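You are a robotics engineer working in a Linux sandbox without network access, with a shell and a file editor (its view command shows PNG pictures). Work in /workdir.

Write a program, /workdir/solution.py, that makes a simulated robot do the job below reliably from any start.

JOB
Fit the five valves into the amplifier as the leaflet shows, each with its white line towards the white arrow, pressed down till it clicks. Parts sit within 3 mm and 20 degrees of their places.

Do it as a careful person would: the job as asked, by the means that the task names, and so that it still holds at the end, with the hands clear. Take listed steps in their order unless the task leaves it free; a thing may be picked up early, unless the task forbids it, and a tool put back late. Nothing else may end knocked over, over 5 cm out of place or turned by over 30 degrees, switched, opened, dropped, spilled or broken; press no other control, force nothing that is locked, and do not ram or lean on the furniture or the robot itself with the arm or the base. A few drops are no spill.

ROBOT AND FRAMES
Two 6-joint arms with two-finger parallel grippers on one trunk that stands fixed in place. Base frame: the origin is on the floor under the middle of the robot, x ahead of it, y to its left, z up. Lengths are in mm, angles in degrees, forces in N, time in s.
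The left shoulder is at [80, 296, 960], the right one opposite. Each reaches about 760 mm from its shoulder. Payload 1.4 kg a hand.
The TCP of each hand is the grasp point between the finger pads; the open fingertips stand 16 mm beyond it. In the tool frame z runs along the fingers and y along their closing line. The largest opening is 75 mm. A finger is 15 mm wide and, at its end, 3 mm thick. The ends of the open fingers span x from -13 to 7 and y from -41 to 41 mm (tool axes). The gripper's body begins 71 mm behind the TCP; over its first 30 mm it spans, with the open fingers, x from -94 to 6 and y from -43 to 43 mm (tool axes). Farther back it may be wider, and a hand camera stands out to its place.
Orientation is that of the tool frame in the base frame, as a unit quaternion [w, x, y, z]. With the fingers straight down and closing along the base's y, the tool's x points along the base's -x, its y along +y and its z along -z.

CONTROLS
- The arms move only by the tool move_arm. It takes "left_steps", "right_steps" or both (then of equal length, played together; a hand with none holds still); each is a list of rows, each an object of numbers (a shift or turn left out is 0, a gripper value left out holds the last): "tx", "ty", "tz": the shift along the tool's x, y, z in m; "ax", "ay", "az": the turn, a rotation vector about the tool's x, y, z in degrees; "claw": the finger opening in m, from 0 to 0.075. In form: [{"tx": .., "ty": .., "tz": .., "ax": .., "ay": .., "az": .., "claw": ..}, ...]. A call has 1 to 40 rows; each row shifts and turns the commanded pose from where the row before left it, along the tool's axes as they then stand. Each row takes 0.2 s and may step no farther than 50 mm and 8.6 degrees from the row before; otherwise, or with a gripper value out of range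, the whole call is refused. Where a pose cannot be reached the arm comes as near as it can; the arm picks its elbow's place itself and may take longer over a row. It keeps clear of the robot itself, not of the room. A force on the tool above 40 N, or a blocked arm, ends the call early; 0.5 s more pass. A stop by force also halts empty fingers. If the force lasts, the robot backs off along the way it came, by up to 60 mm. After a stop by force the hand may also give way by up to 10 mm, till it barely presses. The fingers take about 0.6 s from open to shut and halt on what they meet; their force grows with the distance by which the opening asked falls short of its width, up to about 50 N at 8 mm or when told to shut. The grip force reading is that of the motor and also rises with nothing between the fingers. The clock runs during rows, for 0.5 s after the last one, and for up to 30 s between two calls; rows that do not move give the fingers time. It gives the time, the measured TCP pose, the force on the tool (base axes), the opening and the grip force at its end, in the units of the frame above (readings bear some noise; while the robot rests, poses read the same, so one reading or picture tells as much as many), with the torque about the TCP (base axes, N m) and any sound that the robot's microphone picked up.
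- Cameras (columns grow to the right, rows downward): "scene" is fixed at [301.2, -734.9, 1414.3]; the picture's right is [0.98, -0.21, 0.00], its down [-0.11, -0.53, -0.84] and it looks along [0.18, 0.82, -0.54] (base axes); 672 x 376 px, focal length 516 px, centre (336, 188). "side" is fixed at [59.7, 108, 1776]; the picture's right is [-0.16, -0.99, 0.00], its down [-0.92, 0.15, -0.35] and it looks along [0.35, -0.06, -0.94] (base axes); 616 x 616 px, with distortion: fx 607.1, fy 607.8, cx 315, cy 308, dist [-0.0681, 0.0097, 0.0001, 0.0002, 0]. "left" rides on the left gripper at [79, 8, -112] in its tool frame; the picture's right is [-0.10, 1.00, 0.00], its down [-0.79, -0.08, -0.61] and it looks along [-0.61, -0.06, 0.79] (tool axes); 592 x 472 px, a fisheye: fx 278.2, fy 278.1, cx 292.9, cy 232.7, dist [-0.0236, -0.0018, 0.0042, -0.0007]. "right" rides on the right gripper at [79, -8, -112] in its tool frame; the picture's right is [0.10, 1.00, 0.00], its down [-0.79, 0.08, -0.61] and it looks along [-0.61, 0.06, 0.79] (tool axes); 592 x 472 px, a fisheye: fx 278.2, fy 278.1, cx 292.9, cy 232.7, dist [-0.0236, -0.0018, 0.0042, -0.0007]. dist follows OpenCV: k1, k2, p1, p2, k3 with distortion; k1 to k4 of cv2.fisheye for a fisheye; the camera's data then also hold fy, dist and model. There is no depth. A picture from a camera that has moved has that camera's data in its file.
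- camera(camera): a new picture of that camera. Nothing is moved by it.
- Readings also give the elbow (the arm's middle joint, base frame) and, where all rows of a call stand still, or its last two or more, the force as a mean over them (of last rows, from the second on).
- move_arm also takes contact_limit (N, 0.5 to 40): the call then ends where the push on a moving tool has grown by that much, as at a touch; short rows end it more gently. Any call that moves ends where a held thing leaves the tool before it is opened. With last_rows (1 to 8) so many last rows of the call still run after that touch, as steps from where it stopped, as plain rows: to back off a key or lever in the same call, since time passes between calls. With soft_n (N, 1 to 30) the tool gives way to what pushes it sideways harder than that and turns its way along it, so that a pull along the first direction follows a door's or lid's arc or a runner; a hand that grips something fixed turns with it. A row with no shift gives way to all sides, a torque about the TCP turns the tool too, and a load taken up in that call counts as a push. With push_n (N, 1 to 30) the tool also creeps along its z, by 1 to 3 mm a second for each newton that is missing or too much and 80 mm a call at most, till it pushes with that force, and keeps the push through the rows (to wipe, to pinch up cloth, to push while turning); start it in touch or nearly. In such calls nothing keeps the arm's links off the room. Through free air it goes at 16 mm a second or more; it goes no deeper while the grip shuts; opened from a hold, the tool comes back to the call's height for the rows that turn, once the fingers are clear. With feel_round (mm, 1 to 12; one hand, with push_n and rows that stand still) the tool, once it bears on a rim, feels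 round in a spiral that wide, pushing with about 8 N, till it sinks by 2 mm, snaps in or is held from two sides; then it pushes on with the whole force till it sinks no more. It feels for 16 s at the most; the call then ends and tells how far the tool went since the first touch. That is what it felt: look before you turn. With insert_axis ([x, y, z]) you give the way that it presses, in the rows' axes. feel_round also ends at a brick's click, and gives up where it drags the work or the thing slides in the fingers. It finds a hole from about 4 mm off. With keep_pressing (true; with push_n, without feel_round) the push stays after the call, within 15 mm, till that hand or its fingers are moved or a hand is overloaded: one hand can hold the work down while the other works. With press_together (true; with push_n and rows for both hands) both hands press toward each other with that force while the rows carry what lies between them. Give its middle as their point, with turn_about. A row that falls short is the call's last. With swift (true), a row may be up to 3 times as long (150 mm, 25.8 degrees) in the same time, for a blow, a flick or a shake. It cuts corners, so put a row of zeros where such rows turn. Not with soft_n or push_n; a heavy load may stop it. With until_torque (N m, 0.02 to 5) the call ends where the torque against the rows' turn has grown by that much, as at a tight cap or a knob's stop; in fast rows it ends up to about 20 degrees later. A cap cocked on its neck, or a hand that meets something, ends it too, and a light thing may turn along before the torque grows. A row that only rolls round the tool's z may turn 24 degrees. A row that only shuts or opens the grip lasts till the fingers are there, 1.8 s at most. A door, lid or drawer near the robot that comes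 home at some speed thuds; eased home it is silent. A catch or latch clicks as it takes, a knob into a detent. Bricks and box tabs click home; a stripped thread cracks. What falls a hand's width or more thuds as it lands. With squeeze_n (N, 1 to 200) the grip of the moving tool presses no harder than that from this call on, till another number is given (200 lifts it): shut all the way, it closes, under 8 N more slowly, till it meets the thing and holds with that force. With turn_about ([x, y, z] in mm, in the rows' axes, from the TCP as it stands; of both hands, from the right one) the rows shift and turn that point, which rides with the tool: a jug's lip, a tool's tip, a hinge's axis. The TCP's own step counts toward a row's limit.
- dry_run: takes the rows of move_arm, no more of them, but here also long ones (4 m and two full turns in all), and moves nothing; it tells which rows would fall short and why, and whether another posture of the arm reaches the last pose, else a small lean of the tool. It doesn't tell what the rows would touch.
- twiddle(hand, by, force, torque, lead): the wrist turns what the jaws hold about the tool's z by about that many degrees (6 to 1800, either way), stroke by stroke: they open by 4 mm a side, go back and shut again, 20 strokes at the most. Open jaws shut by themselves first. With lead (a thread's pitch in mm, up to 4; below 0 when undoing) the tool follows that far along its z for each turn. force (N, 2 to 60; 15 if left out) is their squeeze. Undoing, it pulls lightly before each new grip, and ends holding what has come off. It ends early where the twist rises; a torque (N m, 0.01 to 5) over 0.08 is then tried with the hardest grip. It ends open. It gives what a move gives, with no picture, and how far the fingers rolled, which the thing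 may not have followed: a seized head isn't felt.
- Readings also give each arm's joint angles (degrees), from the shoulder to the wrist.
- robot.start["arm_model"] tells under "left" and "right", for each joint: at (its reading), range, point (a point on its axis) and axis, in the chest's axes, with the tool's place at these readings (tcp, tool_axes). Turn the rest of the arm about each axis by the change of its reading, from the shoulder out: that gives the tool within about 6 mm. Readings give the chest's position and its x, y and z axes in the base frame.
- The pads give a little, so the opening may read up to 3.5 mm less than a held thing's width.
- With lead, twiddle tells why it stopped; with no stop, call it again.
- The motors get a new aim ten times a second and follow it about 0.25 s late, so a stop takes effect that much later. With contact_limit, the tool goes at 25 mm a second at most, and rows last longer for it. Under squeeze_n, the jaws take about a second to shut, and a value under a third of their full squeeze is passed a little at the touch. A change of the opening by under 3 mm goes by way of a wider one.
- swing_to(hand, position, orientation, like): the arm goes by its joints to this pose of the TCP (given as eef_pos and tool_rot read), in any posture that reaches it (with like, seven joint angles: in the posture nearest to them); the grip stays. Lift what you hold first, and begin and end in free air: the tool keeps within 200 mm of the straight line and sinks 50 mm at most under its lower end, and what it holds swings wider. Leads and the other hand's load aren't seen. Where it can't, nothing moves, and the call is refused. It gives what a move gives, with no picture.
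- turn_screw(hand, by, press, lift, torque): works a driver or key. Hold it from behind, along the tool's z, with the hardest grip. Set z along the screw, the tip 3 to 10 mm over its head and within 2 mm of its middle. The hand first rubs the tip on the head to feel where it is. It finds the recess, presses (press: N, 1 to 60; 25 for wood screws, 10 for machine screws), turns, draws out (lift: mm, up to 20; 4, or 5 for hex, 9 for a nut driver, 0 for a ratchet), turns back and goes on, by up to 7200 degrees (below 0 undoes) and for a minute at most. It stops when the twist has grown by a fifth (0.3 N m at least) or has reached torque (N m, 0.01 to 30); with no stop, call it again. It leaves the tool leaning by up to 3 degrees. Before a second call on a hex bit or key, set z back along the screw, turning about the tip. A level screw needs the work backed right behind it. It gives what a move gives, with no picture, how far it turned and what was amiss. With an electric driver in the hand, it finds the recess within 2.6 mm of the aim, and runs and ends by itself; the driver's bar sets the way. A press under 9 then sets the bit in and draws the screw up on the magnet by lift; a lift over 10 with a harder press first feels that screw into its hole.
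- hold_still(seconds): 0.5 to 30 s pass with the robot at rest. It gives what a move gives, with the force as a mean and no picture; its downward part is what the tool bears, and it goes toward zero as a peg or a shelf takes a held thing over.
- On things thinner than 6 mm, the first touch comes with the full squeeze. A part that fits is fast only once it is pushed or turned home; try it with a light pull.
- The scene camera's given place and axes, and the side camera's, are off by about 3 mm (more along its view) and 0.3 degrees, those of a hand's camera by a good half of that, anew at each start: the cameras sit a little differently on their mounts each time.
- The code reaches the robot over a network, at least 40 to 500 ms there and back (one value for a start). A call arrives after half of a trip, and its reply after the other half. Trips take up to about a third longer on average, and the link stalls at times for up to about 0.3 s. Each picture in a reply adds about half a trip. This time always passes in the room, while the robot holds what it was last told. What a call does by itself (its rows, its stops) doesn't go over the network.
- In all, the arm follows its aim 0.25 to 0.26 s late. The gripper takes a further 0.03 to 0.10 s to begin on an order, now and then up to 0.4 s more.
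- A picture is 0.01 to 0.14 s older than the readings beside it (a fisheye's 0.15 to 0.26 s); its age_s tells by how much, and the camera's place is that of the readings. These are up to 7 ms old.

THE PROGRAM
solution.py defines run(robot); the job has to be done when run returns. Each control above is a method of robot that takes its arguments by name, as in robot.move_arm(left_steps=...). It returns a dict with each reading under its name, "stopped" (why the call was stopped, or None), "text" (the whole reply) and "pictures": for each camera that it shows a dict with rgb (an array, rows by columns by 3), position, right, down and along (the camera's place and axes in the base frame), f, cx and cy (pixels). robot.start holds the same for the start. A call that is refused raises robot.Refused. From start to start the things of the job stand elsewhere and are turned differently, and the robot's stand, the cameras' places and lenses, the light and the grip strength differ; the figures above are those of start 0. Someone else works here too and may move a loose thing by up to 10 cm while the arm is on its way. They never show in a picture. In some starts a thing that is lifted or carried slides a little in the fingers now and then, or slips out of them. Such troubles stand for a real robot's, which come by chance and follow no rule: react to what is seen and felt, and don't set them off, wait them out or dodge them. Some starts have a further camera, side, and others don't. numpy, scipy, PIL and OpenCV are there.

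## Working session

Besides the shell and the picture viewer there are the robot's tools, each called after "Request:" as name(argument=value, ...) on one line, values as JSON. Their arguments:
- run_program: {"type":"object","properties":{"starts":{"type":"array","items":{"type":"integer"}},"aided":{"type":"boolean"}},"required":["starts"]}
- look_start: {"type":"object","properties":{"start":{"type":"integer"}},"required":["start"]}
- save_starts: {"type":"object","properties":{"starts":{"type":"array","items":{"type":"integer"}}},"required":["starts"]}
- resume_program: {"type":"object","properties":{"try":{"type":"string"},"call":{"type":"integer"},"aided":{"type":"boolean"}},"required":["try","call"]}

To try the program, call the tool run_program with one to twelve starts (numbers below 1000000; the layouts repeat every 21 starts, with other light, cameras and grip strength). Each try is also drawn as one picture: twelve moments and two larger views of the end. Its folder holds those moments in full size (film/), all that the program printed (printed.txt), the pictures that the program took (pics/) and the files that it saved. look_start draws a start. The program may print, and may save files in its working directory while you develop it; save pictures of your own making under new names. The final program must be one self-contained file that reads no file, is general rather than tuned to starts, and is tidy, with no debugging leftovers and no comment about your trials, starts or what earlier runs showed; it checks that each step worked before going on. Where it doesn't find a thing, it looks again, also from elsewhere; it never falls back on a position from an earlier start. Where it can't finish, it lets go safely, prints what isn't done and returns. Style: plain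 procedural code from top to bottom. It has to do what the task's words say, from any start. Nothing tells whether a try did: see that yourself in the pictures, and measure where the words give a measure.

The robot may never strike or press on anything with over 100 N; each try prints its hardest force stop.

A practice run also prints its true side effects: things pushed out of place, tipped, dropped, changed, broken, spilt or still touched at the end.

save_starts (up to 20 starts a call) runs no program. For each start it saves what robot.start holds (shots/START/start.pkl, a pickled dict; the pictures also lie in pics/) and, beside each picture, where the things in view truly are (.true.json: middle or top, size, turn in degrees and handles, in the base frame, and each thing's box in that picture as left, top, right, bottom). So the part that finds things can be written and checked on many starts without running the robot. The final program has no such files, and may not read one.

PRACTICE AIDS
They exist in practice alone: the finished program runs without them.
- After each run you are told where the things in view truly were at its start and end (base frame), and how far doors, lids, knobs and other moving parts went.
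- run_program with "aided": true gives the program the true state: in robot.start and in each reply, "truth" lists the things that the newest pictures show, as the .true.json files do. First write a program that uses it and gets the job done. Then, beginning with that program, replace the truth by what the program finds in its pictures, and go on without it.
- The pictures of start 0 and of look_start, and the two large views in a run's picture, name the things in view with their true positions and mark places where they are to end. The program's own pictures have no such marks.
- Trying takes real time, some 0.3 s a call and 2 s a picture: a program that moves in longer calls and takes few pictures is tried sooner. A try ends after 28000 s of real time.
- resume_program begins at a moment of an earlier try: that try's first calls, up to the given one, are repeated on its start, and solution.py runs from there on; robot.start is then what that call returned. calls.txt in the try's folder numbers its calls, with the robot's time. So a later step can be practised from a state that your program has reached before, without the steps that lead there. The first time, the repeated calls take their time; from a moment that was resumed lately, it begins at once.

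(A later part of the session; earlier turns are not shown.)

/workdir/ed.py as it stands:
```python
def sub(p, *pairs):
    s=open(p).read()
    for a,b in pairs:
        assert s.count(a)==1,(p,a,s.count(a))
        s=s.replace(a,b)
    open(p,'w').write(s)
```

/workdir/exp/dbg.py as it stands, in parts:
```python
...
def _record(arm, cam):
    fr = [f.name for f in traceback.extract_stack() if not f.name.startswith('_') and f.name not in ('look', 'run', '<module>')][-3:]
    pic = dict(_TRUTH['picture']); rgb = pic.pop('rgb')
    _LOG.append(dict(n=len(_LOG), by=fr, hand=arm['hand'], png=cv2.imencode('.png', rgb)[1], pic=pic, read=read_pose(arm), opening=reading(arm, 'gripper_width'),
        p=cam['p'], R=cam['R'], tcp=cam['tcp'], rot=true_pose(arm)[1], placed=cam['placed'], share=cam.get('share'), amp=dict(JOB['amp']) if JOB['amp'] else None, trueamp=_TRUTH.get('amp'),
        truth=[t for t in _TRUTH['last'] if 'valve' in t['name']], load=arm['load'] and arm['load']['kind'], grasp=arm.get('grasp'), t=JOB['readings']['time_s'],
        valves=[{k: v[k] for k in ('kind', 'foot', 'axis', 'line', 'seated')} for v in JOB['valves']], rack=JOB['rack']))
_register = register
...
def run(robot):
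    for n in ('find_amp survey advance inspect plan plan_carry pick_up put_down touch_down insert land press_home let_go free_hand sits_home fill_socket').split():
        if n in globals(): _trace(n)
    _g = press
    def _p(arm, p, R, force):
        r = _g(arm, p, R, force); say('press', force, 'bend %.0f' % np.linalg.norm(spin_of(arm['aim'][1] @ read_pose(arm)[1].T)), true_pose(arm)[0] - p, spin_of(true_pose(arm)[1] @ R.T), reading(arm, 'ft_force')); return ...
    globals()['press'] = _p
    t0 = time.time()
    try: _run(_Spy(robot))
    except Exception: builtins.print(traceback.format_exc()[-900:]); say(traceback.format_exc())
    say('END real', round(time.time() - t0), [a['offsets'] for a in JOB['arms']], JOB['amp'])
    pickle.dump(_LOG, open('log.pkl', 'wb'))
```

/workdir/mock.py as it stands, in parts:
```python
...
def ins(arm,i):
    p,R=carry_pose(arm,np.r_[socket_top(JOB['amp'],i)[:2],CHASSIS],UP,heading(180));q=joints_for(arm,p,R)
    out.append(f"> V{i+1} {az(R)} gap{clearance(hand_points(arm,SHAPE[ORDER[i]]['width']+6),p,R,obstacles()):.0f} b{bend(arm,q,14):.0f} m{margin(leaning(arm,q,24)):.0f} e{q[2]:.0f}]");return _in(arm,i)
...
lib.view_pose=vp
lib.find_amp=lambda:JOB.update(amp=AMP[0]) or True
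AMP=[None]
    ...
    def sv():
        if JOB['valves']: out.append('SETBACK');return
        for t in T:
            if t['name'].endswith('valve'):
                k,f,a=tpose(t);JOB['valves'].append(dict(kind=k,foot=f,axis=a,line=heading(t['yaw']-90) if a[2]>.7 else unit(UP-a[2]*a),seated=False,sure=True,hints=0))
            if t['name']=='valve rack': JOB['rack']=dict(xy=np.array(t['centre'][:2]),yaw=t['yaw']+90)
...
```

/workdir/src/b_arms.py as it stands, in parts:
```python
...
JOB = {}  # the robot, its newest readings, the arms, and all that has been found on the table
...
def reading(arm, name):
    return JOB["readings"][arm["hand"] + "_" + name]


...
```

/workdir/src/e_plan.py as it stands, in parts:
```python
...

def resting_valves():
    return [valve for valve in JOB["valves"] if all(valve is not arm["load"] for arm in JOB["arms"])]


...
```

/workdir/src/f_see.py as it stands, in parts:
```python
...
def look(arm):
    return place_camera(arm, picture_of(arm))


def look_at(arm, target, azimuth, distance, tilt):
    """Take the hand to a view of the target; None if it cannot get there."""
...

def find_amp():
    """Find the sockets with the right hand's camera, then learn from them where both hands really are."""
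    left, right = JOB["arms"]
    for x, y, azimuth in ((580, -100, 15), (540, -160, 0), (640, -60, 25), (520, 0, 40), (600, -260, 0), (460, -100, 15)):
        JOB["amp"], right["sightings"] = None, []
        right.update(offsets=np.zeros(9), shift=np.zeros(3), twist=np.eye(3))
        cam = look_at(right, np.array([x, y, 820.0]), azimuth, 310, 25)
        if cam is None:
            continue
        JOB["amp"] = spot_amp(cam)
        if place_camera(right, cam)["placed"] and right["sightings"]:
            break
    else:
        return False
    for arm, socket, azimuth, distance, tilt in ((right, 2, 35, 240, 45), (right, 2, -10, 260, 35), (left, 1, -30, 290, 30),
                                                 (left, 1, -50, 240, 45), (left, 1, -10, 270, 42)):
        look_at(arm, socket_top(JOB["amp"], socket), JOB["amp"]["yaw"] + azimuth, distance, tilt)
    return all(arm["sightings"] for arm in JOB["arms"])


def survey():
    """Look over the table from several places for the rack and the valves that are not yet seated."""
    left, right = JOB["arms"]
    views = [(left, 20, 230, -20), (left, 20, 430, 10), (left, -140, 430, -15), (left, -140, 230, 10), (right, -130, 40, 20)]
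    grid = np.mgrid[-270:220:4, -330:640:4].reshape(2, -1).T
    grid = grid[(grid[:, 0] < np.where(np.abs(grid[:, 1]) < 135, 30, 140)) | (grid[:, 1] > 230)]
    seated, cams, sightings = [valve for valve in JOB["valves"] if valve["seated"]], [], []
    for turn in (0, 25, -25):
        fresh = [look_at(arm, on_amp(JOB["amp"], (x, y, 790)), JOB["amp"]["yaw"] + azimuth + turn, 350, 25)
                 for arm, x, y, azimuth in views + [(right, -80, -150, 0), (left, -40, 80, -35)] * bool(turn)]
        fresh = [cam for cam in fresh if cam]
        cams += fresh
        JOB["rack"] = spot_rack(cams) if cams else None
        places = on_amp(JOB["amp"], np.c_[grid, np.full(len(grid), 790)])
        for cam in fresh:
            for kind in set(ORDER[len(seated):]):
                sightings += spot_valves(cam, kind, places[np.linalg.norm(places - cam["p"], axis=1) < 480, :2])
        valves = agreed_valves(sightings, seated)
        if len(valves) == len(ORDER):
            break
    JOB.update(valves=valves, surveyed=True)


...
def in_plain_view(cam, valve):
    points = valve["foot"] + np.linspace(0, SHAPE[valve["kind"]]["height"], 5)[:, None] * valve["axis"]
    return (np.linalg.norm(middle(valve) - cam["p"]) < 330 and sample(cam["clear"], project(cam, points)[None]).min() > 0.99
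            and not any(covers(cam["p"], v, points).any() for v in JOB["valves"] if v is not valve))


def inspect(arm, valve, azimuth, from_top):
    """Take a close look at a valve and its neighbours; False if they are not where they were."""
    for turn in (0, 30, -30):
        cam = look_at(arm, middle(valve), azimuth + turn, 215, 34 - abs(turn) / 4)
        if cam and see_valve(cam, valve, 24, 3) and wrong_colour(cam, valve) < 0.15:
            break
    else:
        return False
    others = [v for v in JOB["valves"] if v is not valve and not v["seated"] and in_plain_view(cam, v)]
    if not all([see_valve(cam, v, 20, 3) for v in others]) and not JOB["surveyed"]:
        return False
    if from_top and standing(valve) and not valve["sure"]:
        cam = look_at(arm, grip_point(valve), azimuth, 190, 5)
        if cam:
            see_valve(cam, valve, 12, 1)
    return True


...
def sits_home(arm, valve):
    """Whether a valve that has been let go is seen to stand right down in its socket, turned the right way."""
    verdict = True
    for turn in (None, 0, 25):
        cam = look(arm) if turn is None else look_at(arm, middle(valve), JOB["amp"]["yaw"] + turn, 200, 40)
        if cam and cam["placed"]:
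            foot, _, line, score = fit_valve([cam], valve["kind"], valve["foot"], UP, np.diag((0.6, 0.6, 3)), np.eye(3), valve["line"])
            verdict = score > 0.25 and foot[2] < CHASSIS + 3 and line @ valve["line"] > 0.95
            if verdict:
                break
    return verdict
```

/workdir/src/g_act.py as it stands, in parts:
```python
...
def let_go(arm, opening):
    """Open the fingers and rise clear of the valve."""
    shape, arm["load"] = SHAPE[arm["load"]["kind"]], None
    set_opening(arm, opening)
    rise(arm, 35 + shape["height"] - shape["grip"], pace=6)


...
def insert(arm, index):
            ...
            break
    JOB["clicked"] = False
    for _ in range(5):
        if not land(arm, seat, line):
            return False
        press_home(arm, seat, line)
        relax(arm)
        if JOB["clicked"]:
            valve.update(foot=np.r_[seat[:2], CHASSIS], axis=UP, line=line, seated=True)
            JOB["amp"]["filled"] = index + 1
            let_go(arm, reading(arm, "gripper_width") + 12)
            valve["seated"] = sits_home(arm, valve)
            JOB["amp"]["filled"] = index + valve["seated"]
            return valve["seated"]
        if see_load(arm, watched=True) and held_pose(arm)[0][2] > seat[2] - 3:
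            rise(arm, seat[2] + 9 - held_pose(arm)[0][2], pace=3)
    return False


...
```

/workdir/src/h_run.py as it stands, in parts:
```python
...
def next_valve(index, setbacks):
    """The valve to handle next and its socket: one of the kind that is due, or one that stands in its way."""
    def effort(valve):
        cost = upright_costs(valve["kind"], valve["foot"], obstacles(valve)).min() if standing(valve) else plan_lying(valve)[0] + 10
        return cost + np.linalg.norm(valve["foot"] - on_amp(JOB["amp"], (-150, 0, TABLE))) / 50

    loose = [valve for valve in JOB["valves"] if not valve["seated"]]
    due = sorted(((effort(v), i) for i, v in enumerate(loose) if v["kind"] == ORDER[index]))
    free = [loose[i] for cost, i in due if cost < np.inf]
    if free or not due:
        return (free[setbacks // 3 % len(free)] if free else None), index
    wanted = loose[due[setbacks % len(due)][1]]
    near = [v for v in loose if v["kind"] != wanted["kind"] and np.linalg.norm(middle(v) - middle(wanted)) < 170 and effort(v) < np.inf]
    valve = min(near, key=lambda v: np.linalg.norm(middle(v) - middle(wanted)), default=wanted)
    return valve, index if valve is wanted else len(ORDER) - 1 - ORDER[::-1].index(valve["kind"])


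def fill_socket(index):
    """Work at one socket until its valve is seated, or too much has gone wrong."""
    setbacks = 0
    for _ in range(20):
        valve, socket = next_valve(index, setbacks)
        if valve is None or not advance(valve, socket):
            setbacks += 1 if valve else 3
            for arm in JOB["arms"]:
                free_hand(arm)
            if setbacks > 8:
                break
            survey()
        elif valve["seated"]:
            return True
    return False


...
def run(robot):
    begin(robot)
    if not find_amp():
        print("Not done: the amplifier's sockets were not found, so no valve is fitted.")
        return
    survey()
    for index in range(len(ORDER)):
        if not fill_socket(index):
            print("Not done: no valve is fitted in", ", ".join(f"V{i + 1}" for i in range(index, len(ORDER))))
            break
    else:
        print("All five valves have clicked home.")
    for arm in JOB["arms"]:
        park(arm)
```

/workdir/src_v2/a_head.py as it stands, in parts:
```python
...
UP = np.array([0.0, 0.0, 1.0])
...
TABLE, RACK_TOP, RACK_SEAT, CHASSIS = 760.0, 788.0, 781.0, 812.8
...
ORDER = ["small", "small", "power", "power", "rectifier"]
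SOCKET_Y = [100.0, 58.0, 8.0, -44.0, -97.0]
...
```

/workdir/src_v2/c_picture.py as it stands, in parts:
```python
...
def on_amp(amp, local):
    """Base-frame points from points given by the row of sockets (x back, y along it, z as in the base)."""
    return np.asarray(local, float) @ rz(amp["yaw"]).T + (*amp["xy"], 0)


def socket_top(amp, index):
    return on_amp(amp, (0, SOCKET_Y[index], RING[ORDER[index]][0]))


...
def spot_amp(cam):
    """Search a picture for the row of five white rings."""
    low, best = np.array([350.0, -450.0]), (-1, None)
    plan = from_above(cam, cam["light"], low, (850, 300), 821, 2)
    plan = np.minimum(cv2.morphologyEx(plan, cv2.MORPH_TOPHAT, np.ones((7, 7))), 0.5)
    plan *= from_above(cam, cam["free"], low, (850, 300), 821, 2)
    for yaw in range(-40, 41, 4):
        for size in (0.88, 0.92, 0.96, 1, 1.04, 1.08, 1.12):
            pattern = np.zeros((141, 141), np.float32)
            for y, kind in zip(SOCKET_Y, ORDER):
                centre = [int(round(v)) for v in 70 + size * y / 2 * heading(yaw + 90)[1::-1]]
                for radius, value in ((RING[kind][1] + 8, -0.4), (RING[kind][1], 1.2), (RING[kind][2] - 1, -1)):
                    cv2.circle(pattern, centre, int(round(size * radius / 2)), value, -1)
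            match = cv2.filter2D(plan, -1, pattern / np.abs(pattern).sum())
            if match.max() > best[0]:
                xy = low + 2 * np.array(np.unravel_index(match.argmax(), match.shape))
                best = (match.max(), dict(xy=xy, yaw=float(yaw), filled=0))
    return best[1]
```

```bash
cd /workdir && python3 - <<'EOF'
from ed import sub
sub('src/e_plan.py',
 ('''def resting_valves():
    return [valve for valve in JOB["valves"] if all(valve is not arm["load"] for arm in JOB["arms"])]
''','''def seated_valves():
    amp = JOB["amp"]
    return [dict(kind=ORDER[i], foot=on_amp(amp, (0, SOCKET_Y[i], CHASSIS)), axis=UP, seated=True)
            for i in range(amp["filled"] if amp else 0)]


def resting_valves():
    return seated_valves() + [valve for valve in JOB["valves"] if all(valve is not arm["load"] for arm in JOB["arms"])]
'''))
sub('src/f_see.py',
 ('''def find_amp():
    """Find the sockets with the right hand's camera, then learn from them where both hands really are."""
    left, right = JOB["arms"]
''','''def find_amp(filled):
    """Find the sockets with the right hand's camera, then learn from them where both hands really are."""
    left, right = JOB["arms"]
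'''),
 ('''        JOB["amp"], right["sightings"] = None, []
        right.update(offsets=np.zeros(9), shift=np.zeros(3), twist=np.eye(3))
''','''        JOB["amp"] = None
        for arm in JOB["arms"]:
            arm.update(sightings=[], offsets=np.zeros(9), shift=np.zeros(3), twist=np.eye(3))
'''),
 ('JOB["amp"] = spot_amp(cam)','JOB["amp"] = dict(spot_amp(cam), filled=filled)'),
 ('''def survey():
''','''def amp_in_place():
    views = (look_at(JOB["arms"][1], socket_top(JOB["amp"], 2), JOB["amp"]["yaw"] + turn, 260, 35) for turn in (15, -10, 35))
    return any(cam and cam["placed"] for cam in views)


def survey():
'''),
 ('[valve for valve in JOB["valves"] if valve["seated"]], [], []','seated_valves(), [], []'),
 ('JOB.update(valves=valves, surveyed=True)','JOB.update(valves=valves[len(seated):], surveyed=True)'),
 ('points).any() for v in JOB["valves"] if v is not valve','points).any() for v in resting_valves() if v is not valve'),
 ('if v is not valve and not v["seated"] and in_plain_view','if v is not valve and in_plain_view'))
sub('src/c_picture.py',("yaw=float(yaw), filled=0))","yaw=float(yaw)))"))
sub('src/g_act.py',
 ('''        if cam and cam["placed"]:
            break
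    JOB["clicked"] = False
''','''        if cam and cam["placed"]:
            break
    else:
        if not look(arm)["placed"]:
            return False
    JOB["clicked"] = False
'''),
 ('''            valve.update(foot=np.r_[seat[:2], CHASSIS], axis=UP, line=line, seated=True)
            JOB["amp"]["filled"] = index + 1
            let_go(arm, reading(arm, "gripper_width") + 12)
            valve["seated"] = sits_home(arm, valve)
            JOB["amp"]["filled"] = index + valve["seated"]
            return valve["seated"]
''','''            valve.update(foot=np.r_[seat[:2], CHASSIS], axis=UP, line=line)
            let_go(arm, reading(arm, "gripper_width") + 12)
            if not sits_home(arm, valve):
                return False
            JOB["valves"] = [v for v in JOB["valves"] if v is not valve]
            JOB["amp"]["filled"] = index + 1
            return True
'''))
sub('src/h_run.py',
 ('''    loose = [valve for valve in JOB["valves"] if not valve["seated"]]
''','''    loose = JOB["valves"]
'''),
 ('''            if setbacks > 8:
                break
            survey()
        elif valve["seated"]:
''','''            if setbacks > 8 or not (amp_in_place() or find_amp(index)):
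                break
            survey()
        elif JOB["amp"]["filled"] > index:
'''),
 ("if not find_amp():","if not find_amp(0):"))
sub('mock.py',("lib.find_amp=lambda:","lib.amp_in_place=lambda:True\nlib.find_amp=lambda n:"),("if JOB['valves']: out","if JOB['valves'] or JOB['amp']['filled']: out"))
sub('exp/dbg.py',("for v in JOB['valves']], rack","for v in JOB['valves']], filled=JOB['amp'] and JOB['amp']['filled'], rack"),("'find_amp survey","'find_amp amp_in_place survey"))
EOF
OMP_NUM_THREADS=1 python3 mock.py 6 | sed -E 's/W\([^)]*\) ?//g'; ./build.sh exp/dbg.py
```

```text
All five valves have clicked home.
6 (600, -50) L[c0 > V1 az-1 t35 gap17 b16 m20 e58] L[c0 > V2 az4 t40 gap10 b17 m17 e52] L[c0 > V3 az-9 t45 gap19 b20 m16 e50] L[c0 >] L[c2 >] R[c0 > V4 az10 t30 gap12 b15 m19 e56] L[c0 >] R[c0 > V5 az12 t30 gap7 b15 m23 e65] robot 407 calls 186 margin 5 cpu 20
1521 solution.py
```

Request:
run_program(starts=[171,179,183,186,173,174,170,172], aided=true)

```text
start 171: the program ran to its end; ended at 1545 s after 906 calls; force stops 0; side effects: none; picture: runs/025_start171/film.png
truly, at the start (base frame, mm): small preamp valve middle [543.0, 177.0, 809.0], turned -58.0 degrees; small preamp valve middle [529.0, 287.0, 809.0], turned -113.0 degrees; brown based power valve middle [661.0, 334.0, 803.0], turned -7.0 degrees; brown based power valve middle [422.0, 190.0, 803.0], turned -114.0 degrees; tall rectifier valve middle [469.0, 311.0, 814.0], turned -15.0 degrees; mouse button middle [235.0, 666.0, 794.0], slid to -0.0 (shut 0.0, open 1.0); forward arrow key middle [115.0, 614.0, 769.0], slid to -0.0 (shut 0.0, open 2.0); computer mouse middle [247.0, 643.0, 783.0], turned 8.0 degrees; down arrow key middle [97.0, 613.0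, 769.0], slid to -0.0 (shut 0.0, open 2.0); second shift key middle [107.0, 632.0, 770.0], slid to -0.0 (shut 0.0, open 2.0); scroll wheel middle [247.0, 679.0, 786.0], turned to 0.0 degrees (shut 0.0, open 360.0); back arrow key middle [79.0, 611.0, 769.0], slid to -0.0 (shut 0.0, open 2.0); enter key middle [101.0, 650.0, 772.0], slid to -0.0 (shut 0.0, open 2.0); up arrow key middle [82.0, 630.0, 770.0], slid to -0.0 (shut 0.0, open 2.0); menu key middle [60.0, 610.0, 769.0], slid to -0.0 (shut 0.0, open 2.0); hash key middle [106.0, 668.0, 773.0], slid to -0.0 (shut 0.0, open 2.0)
truly, at the end (base frame, mm): small preamp valve middle [626.0, 0.0, 841.0], turned -94.0 degrees; small preamp valve middle [627.0, -42.0, 841.0], turned -84.0 degrees; brown based power valve middle [626.0, -144.0, 857.0], turned -89.0 degrees; brown based power valve middle [626.0, -92.0, 857.0], turned -95.0 degrees; tall rectifier valve middle [627.0, -197.0, 867.0], turned -90.0 degrees; computer mouse middle [247.0, 643.0, 783.0], turned 8.0 degrees; second shift key middle [107.0, 632.0, 770.0], slid to -0.0 (shut 0.0, open 2.0); enter key middle [101.0, 650.0, 772.0], slid to -0.0 (shut 0.0, open 2.0); hash key middle [106.0, 668.0, 773.0], slid to -0.0 (shut 0.0, open 2.0); backspace key middle [100.0, 686.0, 774.0], slid to -0.0 (shut 0.0, open 2.0); valve rack middle [581.0, 241.0, 774.0], turned -83.0 degrees; echo pedal footswitch middle [694.0, -435.0, 806.0], slid to -0.0 (shut 0.0, open 2.0); drive pedal footswitch middle [694.0, -315.0, 806.0], slid to -0.0 (shut 0.0, open 2.0)
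truly, parts that move: mouse button slides from 0 (shut) to 1 (open) mm: -0 at the start, -0 to -0 on the way, -0 at the end; forward arrow key slides from 0 (shut) to 2 (open) mm: -0 at the start, -0 to -0 on the way, -0 at the end; down arrow key slides from 0 (shut) to 2 (open) mm: -0 at the start, -0 to -0 on the way, -0 at the end; second shift key slides from 0 (shut) to 2 (open) mm: -0 at the start, -0 to -0 on the way, -0 at the end; scroll wheel turns from 0 (shut) to 360 (open) degrees: 0 at the start, 0 to 0 on the way, 0 at the end; back arrow key slides from 0 (shut) to 2 (open) mm: -0 at the start, -0 to -0 on the way, -0 at the end; enter key slides from 0 (shut) to 2 (open) mm: -0 at the start, -0 to -0 on the way, -0 at the end; up arrow key slides from 0 (shut) to 2 (open) mm: -0 at the start, -0 to -0 on the way, -0 at the end
All five valves have clicked home.

start 179: the program ran to its end; ended at 1826 s after 1070 calls; force stops 0; side effects: none; picture: runs/025_start179/film.png
truly, at the start (base frame, mm): small preamp valve middle [497.0, 117.0, 809.0], turned -65.0 degrees; small preamp valve middle [497.0, 227.0, 809.0], turned -120.0 degrees; brown based power valve middle [644.0, 84.0, 803.0], turned -15.0 degrees; brown based power valve middle [515.0, 294.0, 803.0], turned 3.0 degrees; tall rectifier valve middle [424.0, 149.0, 814.0], turned 50.0 degrees; valve rack middle [542.0, 175.0, 774.0], turned -90.0 degrees; computer mouse middle [247.0, 593.0, 783.0], turned 8.0 degrees; mouse button middle [235.0, 616.0, 794.0], slid to -0.0 (shut 0.0, open 1.0)
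truly, at the end (base frame, mm): small preamp valve middle [627.0, -50.0, 841.0], turned -91.0 degrees; small preamp valve middle [627.0, -92.0, 842.0], turned -87.0 degrees; brown based power valve middle [626.0, -142.0, 857.0], turned -89.0 degrees; brown based power valve middle [627.0, -194.0, 857.0], turned -90.0 degrees; tall rectifier valve middle [627.0, -247.0, 867.0], turned -91.0 degrees; computer mouse middle [247.0, 593.0, 783.0], turned 8.0 degrees; enter key middle [101.0, 600.0, 772.0], slid to -0.0 (shut 0.0, open 2.0); hash key middle [106.0, 618.0, 773.0], slid to -0.0 (shut 0.0, open 2.0); backspace key middle [100.0, 636.0, 774.0], slid to -0.0 (shut 0.0, open 2.0); close bracket key middle [83.0, 617.0, 773.0], slid to -0.0 (shut 0.0, open 2.0); drive pedal footswitch middle [694.0, -365.0, 806.0], slid to -0.0 (shut 0.0, open 2.0); valve rack middle [543.0, 175.0, 774.0], turned -90.0 degrees
truly, parts that move: mouse button slides from 0 (shut) to 1 (open) mm: -0 at the start, -0 to -0 on the way, -0 at the end; scroll wheel turns from 0 (shut) to 360 (open) degrees: 0 at the start, 0 to 0 on the way, 0 at the end; forward arrow key slides from 0 (shut) to 2 (open) mm: -0 at the start, -0 to -0 on the way, -0 at the end; second shift key slides from 0 (shut) to 2 (open) mm: -0 at the start, -0 to -0 on the way, -0 at the end; enter key slides from 0 (shut) to 2 (open) mm: -0 at the start, -0 to -0 on the way, -0 at the end; backspace key slides from 0 (shut) to 2 (open) mm: -0 at the start, -0 to -0 on the way, -0 at the end; drive pedal footswitch slides from 0 (shut) to 2 (open) mm: -0 at the start, -0 to -0 on the way, -0 at the end; drive gain knob turns from 0 (shut) to 270 (open) degrees: 135 at the start, 135 to 135 on the way, 135 at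 the end
All five valves have clicked home.

start 183: the program ran to its end; ended at 1319 s after 649 calls; force stops 0; side effects: none; picture: runs/025_start183/film.png
truly, at the start (base frame, mm): small preamp valve middle [481.0, 139.0, 809.0], turned -67.0 degrees; small preamp valve middle [485.0, 249.0, 809.0], turned -122.0 degrees; brown based power valve middle [434.0, 173.0, 803.0], turned 142.0 degrees; brown based power valve middle [550.0, 48.0, 803.0], turned -66.0 degrees; tall rectifier valve middle [414.0, 23.0, 814.0], turned 45.0 degrees; computer mouse middle [147.0, 593.0, 783.0], turned 8.0 degrees; mouse button middle [135.0, 616.0, 794.0], slid to -0.0 (shut 0.0, open 1.0); scroll wheel middle [147.0, 629.0, 786.0], turned to 0.0 degrees (shut 0.0, open 360.0); forward arrow key middle [15.0, 564.0, 769.0], slid to -0.0 (shut 0.0, open 2.0); second shift key middle [7.0, 582.0, 770.0], slid to -0.0 (shut 0.0, open 2.0); down arrow key middle [-3.0, 563.0, 769.0], slid to -0.0 (shut 0.0, open 2.0); enter key middle [1.0, 600.0, 772.0], slid to -0.0 (shut 0.0, open 2.0); hash key middle [6.0, 618.0, 773.0], slid to -0.0 (shut 0.0, open 2.0); back arrow key middle [-21.0, 561.0, 769.0], slid to -0.0 (shut 0.0, open 2.0); up arrow key middle [-18.0, 580.0, 770.0], slid to -0.0 (shut 0.0, open 2.0); backspace key middle [0.0, 636.0, 774.0], slid to -0.0 (shut 0.0, open 2.0)
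truly, at the end (base frame, mm): small preamp valve middle [527.0, -50.0, 841.0], turned -95.0 degrees; small preamp valve middle [526.0, -92.0, 841.0], turned -88.0 degrees; brown based power valve middle [527.0, -194.0, 857.0], turned -89.0 degrees; brown based power valve middle [526.0, -142.0, 857.0], turned -90.0 degrees; tall rectifier valve middle [527.0, -247.0, 867.0], turned -91.0 degrees; computer mouse middle [147.0, 593.0, 783.0], turned 8.0 degrees; echo pedal footswitch middle [594.0, -485.0, 806.0], slid to -0.0 (shut 0.0, open 2.0); drive pedal footswitch middle [594.0, -365.0, 806.0], slid to -0.0 (shut 0.0, open 2.0); memory stick middle [595.0, 335.0, 764.0], turned 70.0 degrees; echo pedal middle [630.0, -485.0, 778.0], turned -90.0 degrees; valve rack middle [528.0, 196.0, 774.0], turned -92.0 degrees; drive pedal middle [630.0, -365.0, 778.0], turned -90.0 degrees; echo time knob middle [666.0, -468.0, 803.0], turned to 135.0 degrees (shut 0.0, open 270.0); echo mix knob middle [666.0, -502.0, 803.0], turned to 135.0 degrees (shut 0.0, open 270.0); drive tone knob middle [666.0, -382.0, 803.0], turned to 135.0 degrees (shut 0.0, open 270.0); drive gain knob middle [666.0, -348.0, 803.0], turned to 135.0 degrees (shut 0.0, open 270.0)
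truly, parts that move: mouse button slides from 0 (shut) to 1 (open) mm: -0 at the start, -0 to -0 on the way, -0 at the end; scroll wheel turns from 0 (shut) to 360 (open) degrees: 0 at the start, 0 to 0 on the way, 0 at the end; forward arrow key slides from 0 (shut) to 2 (open) mm: -0 at the start, -0 to -0 on the way, -0 at the end; second shift key slides from 0 (shut) to 2 (open) mm: -0 at the start, -0 to -0 on the way, -0 at the end; down arrow key slides from 0 (shut) to 2 (open) mm: -0 at the start, -0 to -0 on the way, -0 at the end; enter key slides from 0 (shut) to 2 (open) mm: -0 at the start, -0 to -0 on the way, -0 at the end; hash key slides from 0 (shut) to 2 (open) mm: -0 at the start, -0 to -0 on the way, -0 at the end; back arrow key slides from 0 (shut) to 2 (open) mm: -0 at the start, -0 to -0 on the way, -0 at the end
All five valves have clicked home.

start 186: the program ran to its end; ended at 1954 s after 1124 calls; force stops 0; side effects: none; picture: runs/025_start186/film.png
truly, at the start (base frame, mm): small preamp valve middle [474.0, 148.0, 809.0], turned -76.0 degrees; small preamp valve middle [494.0, 256.0, 809.0], turned -131.0 degrees; brown based power valve middle [488.0, 318.0, 804.0], turned 48.0 degrees; brown based power valve middle [593.0, 64.0, 803.0], turned 34.0 degrees; tall rectifier valve middle [481.0, 39.0, 814.0], turned 129.0 degrees; valve rack middle [529.0, 196.0, 774.0], turned -101.0 degrees; computer mouse middle [247.0, 593.0, 783.0], turned 8.0 degrees; mouse button middle [235.0, 616.0, 794.0], slid to -0.0 (shut 0.0, open 1.0); forward arrow key middle [115.0, 564.0, 769.0], slid to -0.0 (shut 0.0, open 2.0); scroll wheel middle [247.0, 629.0, 786.0], turned to 0.0 degrees (shut 0.0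, open 360.0)
truly, at the end (base frame, mm): small preamp valve middle [627.0, -50.0, 841.0], turned -86.0 degrees; small preamp valve middle [627.0, -92.0, 841.0], turned -89.0 degrees; brown based power valve middle [627.0, -194.0, 857.0], turned -89.0 degrees; brown based power valve middle [626.0, -142.0, 857.0], turned -89.0 degrees; tall rectifier valve middle [626.0, -247.0, 867.0], turned -89.0 degrees; computer mouse middle [247.0, 593.0, 783.0], turned 8.0 degrees; forward arrow key middle [115.0, 564.0, 769.0], slid to -0.0 (shut 0.0, open 2.0); second shift key middle [107.0, 582.0, 770.0], slid to -0.0 (shut 0.0, open 2.0); down arrow key middle [97.0, 563.0, 769.0], slid to -0.0 (shut 0.0, open 2.0); enter key middle [101.0, 600.0, 772.0], slid to -0.0 (shut 0.0, open 2.0); hash key middle [106.0, 618.0, 773.0], slid to -0.0 (shut 0.0, open 2.0); backspace key middle [100.0, 636.0, 774.0], slid to -0.0 (shut 0.0, open 2.0); close bracket key middle [83.0, 617.0, 773.0], slid to -0.0 (shut 0.0, open 2.0); delete key middle [105.0, 652.0, 776.0], slid to -0.0 (shut 0.0, open 2.0); equals key middle [73.0, 634.0, 774.0], slid to -0.0 (shut 0.0, open 2.0); valve rack middle [529.0, 196.0, 774.0], turned -101.0 degrees
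truly, parts that move: mouse button slides from 0 (shut) to 1 (open) mm: -0 at the start, -0 to -0 on the way, -0 at the end; forward arrow key slides from 0 (shut) to 2 (open) mm: -0 at the start, -0 to -0 on the way, -0 at the end; scroll wheel turns from 0 (shut) to 360 (open) degrees: 0 at the start, 0 to 0 on the way, 0 at the end; second shift key slides from 0 (shut) to 2 (open) mm: -0 at the start, -0 to -0 on the way, -0 at the end; down arrow key slides from 0 (shut) to 2 (open) mm: -0 at the start, -0 to -0 on the way, -0 at the end; enter key slides from 0 (shut) to 2 (open) mm: -0 at the start, -0 to -0 on the way, -0 at the end; back arrow key slides from 0 (shut) to 2 (open) mm: -0 at the start, -0 to -0 on the way, -0 at the end; hash key slides from 0 (shut) to 2 (open) mm: -0 at the start, -0 to -0 on the way, -0 at the end
All five valves have clicked home.

start 173: the program ran to its end; ended at 1357 s after 578 calls; force stops 0; side effects: none; picture: runs/025_start173/film.png
truly, at the start (base frame, mm): small preamp valve middle [399.0, 86.0, 809.0], turned -61.0 degrees; small preamp valve middle [392.0, 196.0, 809.0], turned -116.0 degrees; brown based power valve middle [359.0, 27.0, 803.0], turned -116.0 degrees; brown based power valve middle [558.0, 258.0, 804.0], turned -85.0 degrees; tall rectifier valve middle [575.0, 225.0, 780.0], turned 110.0 degrees; valve rack middle [441.0, 147.0, 774.0], turned -86.0 degrees; valve amplifier middle [550.0, -150.0, 815.0], turned -90.0 degrees; memory stick middle [595.0, 335.0, 764.0], turned 70.0 degrees
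truly, at the end (base frame, mm): small preamp valve middle [527.0, -50.0, 841.0], turned -89.0 degrees; small preamp valve middle [527.0, -92.0, 841.0], turned -89.0 degrees; brown based power valve middle [526.0, -142.0, 857.0], turned -88.0 degrees; brown based power valve middle [526.0, -194.0, 857.0], turned -90.0 degrees; tall rectifier valve middle [525.0, -247.0, 867.0], turned -90.0 degrees; computer mouse middle [147.0, 593.0, 783.0], turned 8.0 degrees; echo pedal footswitch middle [594.0, -485.0, 806.0], slid to -0.0 (shut 0.0, open 2.0); mouse button middle [135.0, 616.0, 794.0], slid to -0.0 (shut 0.0, open 1.0); drive pedal footswitch middle [594.0, -365.0, 806.0], slid to -0.0 (shut 0.0, open 2.0); memory stick middle [595.0, 335.0, 764.0], turned 70.0 degrees; valve rack middle [441.0, 147.0, 774.0], turned -86.0 degrees; echo pedal middle [630.0, -485.0, 778.0], turned -90.0 degrees; drive pedal middle [630.0, -365.0, 778.0], turned -90.0 degrees; echo time knob middle [666.0, -468.0, 803.0], turned to 135.0 degrees (shut 0.0, open 270.0); echo mix knob middle [666.0, -502.0, 803.0], turned to 135.0 degrees (shut 0.0, open 270.0); drive tone knob middle [666.0, -382.0, 803.0], turned to 135.0 degrees (shut 0.0, open 270.0)
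truly, parts that move: mouse button slides from 0 (shut) to 1 (open) mm: -0 at the start, -0 to -0 on the way, -0 at the end; scroll wheel turns from 0 (shut) to 360 (open) degrees: 0 at the start, 0 to 0 on the way, 0 at the end; forward arrow key slides from 0 (shut) to 2 (open) mm: -0 at the start, -0 to -0 on the way, -0 at the end; second shift key slides from 0 (shut) to 2 (open) mm: -0 at the start, -0 to -0 on the way, -0 at the end; down arrow key slides from 0 (shut) to 2 (open) mm: -0 at the start, -0 to -0 on the way, -0 at the end; enter key slides from 0 (shut) to 2 (open) mm: -0 at the start, -0 to -0 on the way, -0 at the end; drive pedal footswitch slides from 0 (shut) to 2 (open) mm: -0 at the start, -0 to -0 on the way, -0 at the end; drive gain knob turns from 0 (shut) to 270 (open) degrees: 135 at the start, 135 to 135 on the way, 135 at the end
All five valves have clicked home.

start 174: the program ran to its end; ended at 919 s after 526 calls; force stops 0; side effects: none; picture: runs/025_start174/film.png
truly, at the start (base frame, mm): small preamp valve middle [398.0, 205.0, 809.0], turned -69.0 degrees; small preamp valve middle [405.0, 315.0, 809.0], turned -124.0 degrees; brown based power valve middle [447.0, 374.0, 803.0], turned -111.0 degrees; brown based power valve middle [434.0, 82.0, 776.0], turned 178.0 degrees; tall rectifier valve middle [553.0, 310.0, 814.0], turned -152.0 degrees; drive pedal footswitch middle [644.0, -265.0, 806.0], slid to -0.0 (shut 0.0, open 2.0); echo pedal footswitch middle [644.0, -385.0, 806.0], slid to -0.0 (shut 0.0, open 2.0); computer mouse middle [197.0, 693.0, 783.0], turned 8.0 degrees; mouse button middle [185.0, 716.0, 794.0], slid to -0.0 (shut 0.0, open 1.0); forward arrow key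 middle [65.0, 664.0, 769.0], slid to -0.0 (shut 0.0, open 2.0); scroll wheel middle [197.0, 729.0, 786.0], turned to 0.0 degrees (shut 0.0, open 360.0); down arrow key middle [47.0, 663.0, 769.0], slid to -0.0 (shut 0.0, open 2.0); second shift key middle [57.0, 682.0, 770.0], slid to -0.0 (shut 0.0, open 2.0); drive pedal middle [680.0, -265.0, 778.0], turned -90.0 degrees; back arrow key middle [29.0, 661.0, 769.0], slid to -0.0 (shut 0.0, open 2.0); echo pedal middle [680.0, -385.0, 778.0], turned -90.0 degrees
truly, at the end (base frame, mm): small preamp valve middle [577.0, 50.0, 841.0], turned -92.0 degrees; small preamp valve middle [577.0, 8.0, 841.0], turned -102.0 degrees; brown based power valve middle [577.0, -42.0, 857.0], turned -98.0 degrees; brown based power valve middle [576.0, -94.0, 857.0], turned -89.0 degrees; tall rectifier valve middle [576.0, -147.0, 867.0], turned -90.0 degrees; valve rack middle [446.0, 260.0, 774.0], turned -94.0 degrees; computer mouse middle [197.0, 693.0, 783.0], turned 8.0 degrees; echo pedal footswitch middle [644.0, -385.0, 806.0], slid to -0.0 (shut 0.0, open 2.0); memory stick middle [645.0, 435.0, 764.0], turned 70.0 degrees; drive pedal footswitch middle [644.0, -265.0, 806.0], slid to -0.0 (shut 0.0, open 2.0); echo pedal middle [680.0, -385.0, 778.0], turned -90.0 degrees; echo mix knob middle [716.0, -402.0, 803.0], turned to 135.0 degrees (shut 0.0, open 270.0); echo time knob middle [716.0, -368.0, 803.0], turned to 135.0 degrees (shut 0.0, open 270.0)
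truly, parts that move: drive pedal footswitch slides from 0 (shut) to 2 (open) mm: -0 at the start, -0 to -0 on the way, -0 at the end; echo pedal footswitch slides from 0 (shut) to 2 (open) mm: -0 at the start, -0 to -0 on the way, -0 at the end; mouse button slides from 0 (shut) to 1 (open) mm: -0 at the start, -0 to -0 on the way, -0 at the end; forward arrow key slides from 0 (shut) to 2 (open) mm: -0 at the start, -0 to -0 on the way, -0 at the end; scroll wheel turns from 0 (shut) to 360 (open) degrees: 0 at the start, 0 to 0 on the way, 0 at the end; down arrow key slides from 0 (shut) to 2 (open) mm: -0 at the start, -0 to -0 on the way, -0 at the end; second shift key slides from 0 (shut) to 2 (open) mm: -0 at the start, -0 to -0 on the way, -0 at the end; back arrow key slides from 0 (shut) to 2 (open) mm: -0 at the start, -0 to -0 on the way, -0 at the end
All five valves have clicked home.

start 170: the program ran to its end; ended at 1085 s after 477 calls; force stops 0; side effects: none; picture: runs/025_start170/film.png
truly, at the start (base frame, mm): small preamp valve middle [426.0, 241.0, 809.0], turned -69.0 degrees; small preamp valve middle [435.0, 351.0, 809.0], turned -124.0 degrees; brown based power valve middle [600.0, 207.0, 803.0], turned -129.0 degrees; brown based power valve middle [391.0, 411.0, 803.0], turned -92.0 degrees; tall rectifier valve middle [497.0, 131.0, 814.0], turned 94.0 degrees; drive pedal footswitch middle [644.0, -265.0, 806.0], slid to -0.0 (shut 0.0, open 2.0); echo pedal footswitch middle [644.0, -385.0, 806.0], slid to -0.0 (shut 0.0, open 2.0); computer mouse middle [197.0, 693.0, 783.0], turned 8.0 degrees; mouse button middle [185.0, 716.0, 794.0], slid to -0.0 (shut 0.0, open 1.0); forward arrow key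 middle [65.0, 664.0, 769.0], slid to -0.0 (shut 0.0, open 2.0); scroll wheel middle [197.0, 729.0, 786.0], turned to 0.0 degrees (shut 0.0, open 360.0); drive pedal middle [680.0, -265.0, 778.0], turned -90.0 degrees; down arrow key middle [47.0, 663.0, 769.0], slid to -0.0 (shut 0.0, open 2.0); second shift key middle [57.0, 682.0, 770.0], slid to -0.0 (shut 0.0, open 2.0); echo pedal middle [680.0, -385.0, 778.0], turned -90.0 degrees; back arrow key middle [29.0, 661.0, 769.0], slid to -0.0 (shut 0.0, open 2.0)
truly, at the end (base frame, mm): small preamp valve middle [577.0, 50.0, 841.0], turned -89.0 degrees; small preamp valve middle [578.0, 8.0, 841.0], turned -92.0 degrees; brown based power valve middle [577.0, -42.0, 857.0], turned -98.0 degrees; brown based power valve middle [576.0, -94.0, 857.0], turned -89.0 degrees; tall rectifier valve middle [576.0, -147.0, 867.0], turned -91.0 degrees; valve rack middle [476.0, 295.0, 774.0], turned -94.0 degrees; computer mouse middle [197.0, 693.0, 783.0], turned 8.0 degrees; memory stick middle [645.0, 435.0, 764.0], turned 70.0 degrees; echo pedal footswitch middle [644.0, -385.0, 806.0], slid to -0.0 (shut 0.0, open 2.0); mouse button middle [185.0, 716.0, 794.0], slid to -0.0 (shut 0.0, open 1.0); drive pedal footswitch middle [644.0, -265.0, 806.0], slid to -0.0 (shut 0.0, open 2.0); echo pedal middle [680.0, -385.0, 778.0], turned -90.0 degrees; forward arrow key middle [65.0, 664.0, 769.0], slid to -0.0 (shut 0.0, open 2.0)
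truly, parts that move: drive pedal footswitch slides from 0 (shut) to 2 (open) mm: -0 at the start, -0 to -0 on the way, -0 at the end; echo pedal footswitch slides from 0 (shut) to 2 (open) mm: -0 at the start, -0 to -0 on the way, -0 at the end; mouse button slides from 0 (shut) to 1 (open) mm: -0 at the start, -0 to -0 on the way, -0 at the end; forward arrow key slides from 0 (shut) to 2 (open) mm: -0 at the start, -0 to -0 on the way, -0 at the end; scroll wheel turns from 0 (shut) to 360 (open) degrees: 0 at the start, 0 to 0 on the way, 0 at the end; down arrow key slides from 0 (shut) to 2 (open) mm: -0 at the start, -0 to -0 on the way, -0 at the end; second shift key slides from 0 (shut) to 2 (open) mm: -0 at the start, -0 to -0 on the way, -0 at the end; back arrow key slides from 0 (shut) to 2 (open) mm: -0 at the start, -0 to -0 on the way, -0 at the end
All five valves have clicked home.

start 172: the program ran to its end; ended at 1253 s after 588 calls; force stops 0; side effects: valve rect on the floor; picture: runs/025_start172/film.png
truly, at the start (base frame, mm): small preamp valve middle [383.0, 136.0, 809.0], turned -70.0 degrees; small preamp valve middle [392.0, 246.0, 809.0], turned -125.0 degrees; brown based power valve middle [387.0, 312.0, 803.0], turned -130.0 degrees; brown based power valve middle [548.0, 225.0, 803.0], turned -38.0 degrees; tall rectifier valve middle [533.0, 300.0, 814.0], turned -111.0 degrees; valve rack middle [432.0, 190.0, 774.0], turned -95.0 degrees; memory stick middle [595.0, 335.0, 764.0], turned 70.0 degrees; computer mouse middle [147.0, 593.0, 783.0], turned 8.0 degrees; valve amplifier middle [550.0, -150.0, 815.0], turned -90.0 degrees; mouse button middle [135.0, 616.0, 794.0], slid to -0.0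 (shut 0.0, open 1.0); scroll wheel middle [147.0, 629.0, 786.0], turned to 0.0 degrees (shut 0.0, open 360.0); guitar pick middle [680.0, 399.0, 760.0], turned 0.0 degrees
truly, at the end (base frame, mm): small preamp valve middle [527.0, -50.0, 841.0], turned -88.0 degrees; small preamp valve middle [527.0, -92.0, 841.0], turned -90.0 degrees; brown based power valve middle [527.0, -194.0, 857.0], turned -90.0 degrees; brown based power valve middle [526.0, -142.0, 857.0], turned -89.0 degrees; tall rectifier valve middle [171.0, -622.0, 20.0], turned 59.0 degrees; computer mouse middle [147.0, 593.0, 783.0], turned 8.0 degrees; valve rack middle [432.0, 190.0, 774.0], turned -95.0 degrees; drive pedal footswitch middle [594.0, -365.0, 806.0], slid to -0.0 (shut 0.0, open 2.0); hash key middle [6.0, 618.0, 773.0], slid to -0.0 (shut 0.0, open 2.0); memory stick middle [595.0, 335.0, 764.0], turned 70.0 degrees; close bracket key middle [-17.0, 617.0, 773.0], slid to -0.0 (shut 0.0, open 2.0); backspace key middle [0.0, 636.0, 774.0], slid to -0.0 (shut 0.0, open 2.0); delete key middle [5.0, 652.0, 776.0], slid to -0.0 (shut 0.0, open 2.0); open bracket key middle [-35.0, 615.0, 773.0], slid to -0.0 (shut 0.0, open 2.0); equals key middle [-27.0, 634.0, 774.0], slid to -0.0 (shut 0.0, open 2.0); function twelve key middle [-17.0, 650.0, 776.0], slid to -0.0 (shut 0.0, open 2.0)
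truly, parts that move: mouse button slides from 0 (shut) to 1 (open) mm: -0 at the start, -0 to -0 on the way, -0 at the end; scroll wheel turns from 0 (shut) to 360 (open) degrees: 0 at the start, 0 to 0 on the way, 0 at the end; drive pedal footswitch slides from 0 (shut) to 2 (open) mm: -0 at the start, -0 to -0 on the way, -0 at the end; drive gain knob turns from 0 (shut) to 270 (open) degrees: 135 at the start, 135 to 135 on the way, 135 at the end; drive tone knob turns from 0 (shut) to 270 (open) degrees: 135 at the start, 135 to 135 on the way, 135 at the end; echo pedal footswitch slides from 0 (shut) to 2 (open) mm: -0 at the start, -0 to -0 on the way, -0 at the end; echo time knob turns from 0 (shut) to 270 (open) degrees: 135 at the start, 135 to 135 on the way, 135 at the end; echo mix knob turns from 0 (shut) to 270 (open) degrees: 135 at the start, 135 to 135 on the way, 135 at the end
Not done: no valve is fitted in V5
```

```bash
cd /workdir; for s in 170 171 172 173 174 179 183 186; do echo "== $s"; grep -nE -- '-> False|STOP.*(left the|slip|force)|HEARD [^s]|out of reach|Traceback' runs/025_start$s/log.txt | grep -v "advance ->" | sed -E 's/ +/ /g' | cut -c1-130; done
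```

```text
== 170
== 171
423: 788.5 pick_up -> False
461: 924.4 pick_up -> False
499:1059.9 pick_up -> False
== 172
286: 748.0 STOP stopped in row 6 (right hand): the held thing left the tool; the commanded pose is now the measured one
288: 750.3 pick_up -> False
403:1067.7 STOP stopped in row 6 (right hand): the held thing left the tool; the commanded pose is now the measured one
404:1067.7 HEARD thud
406:1070.0 pick_up -> False
429:1223.3 TEXT move_arm left hand out of reach, approached as far as the arm can: row 24 (row 24: the arm would meet the robot's 
432:1237.2 TEXT move_arm left hand out of reach, approached as far as the arm can: row 4 (row 4: the arm would meet the robot's bo
433:1238.8 inspect -> False
436:1238.8 TEXT move_arm left hand out of reach, approached as far as the arm can: row 1 (row 1: the arm would meet the robot's bo
439:1242.7 TEXT move_arm left hand out of reach, approached as far as the arm can: row 1 (row 1: the arm would meet the robot's bo
440:1244.9 TEXT move_arm left hand out of reach, approached as far as the arm can: row 1 (row 1: the arm would meet the robot's bo
441:1246.0 amp_in_place -> False
443:1246.0 TEXT move_arm left hand out of reach, approached as far as the arm can: row 1 (row 1: the arm would meet the robot's bo
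444:1247.8 TEXT move_arm left hand out of reach, approached as far as the arm can: row 1 (row 1: the arm would meet the robot's bo
445:1249.7 TEXT move_arm left hand out of reach, approached as far as the arm can: row 1 (row 1: the arm would meet the robot's bo
446:1250.6 TEXT move_arm left hand out of reach, approached as far as the arm can: row 1 (row 1: the arm would meet the robot's bo
447:1251.5 find_amp -> False
448:1251.5 fill_socket -> False
449:1251.5 TEXT move_arm left hand out of reach, approached as far as the arm can: row 1 (row 1: the arm would meet the robot's bo
== 173
== 174
== 179
593:1297.4 pick_up -> False
633:1427.0 pick_up -> False
673:1556.8 pick_up -> False
== 183
225: 526.2 land -> False
226: 526.2 insert -> False
== 186
262: 445.5 land -> False
263: 445.5 insert -> False
354: 665.8 inspect -> False
707:1476.9 pick_up -> False
747:1608.1 pick_up -> False
```

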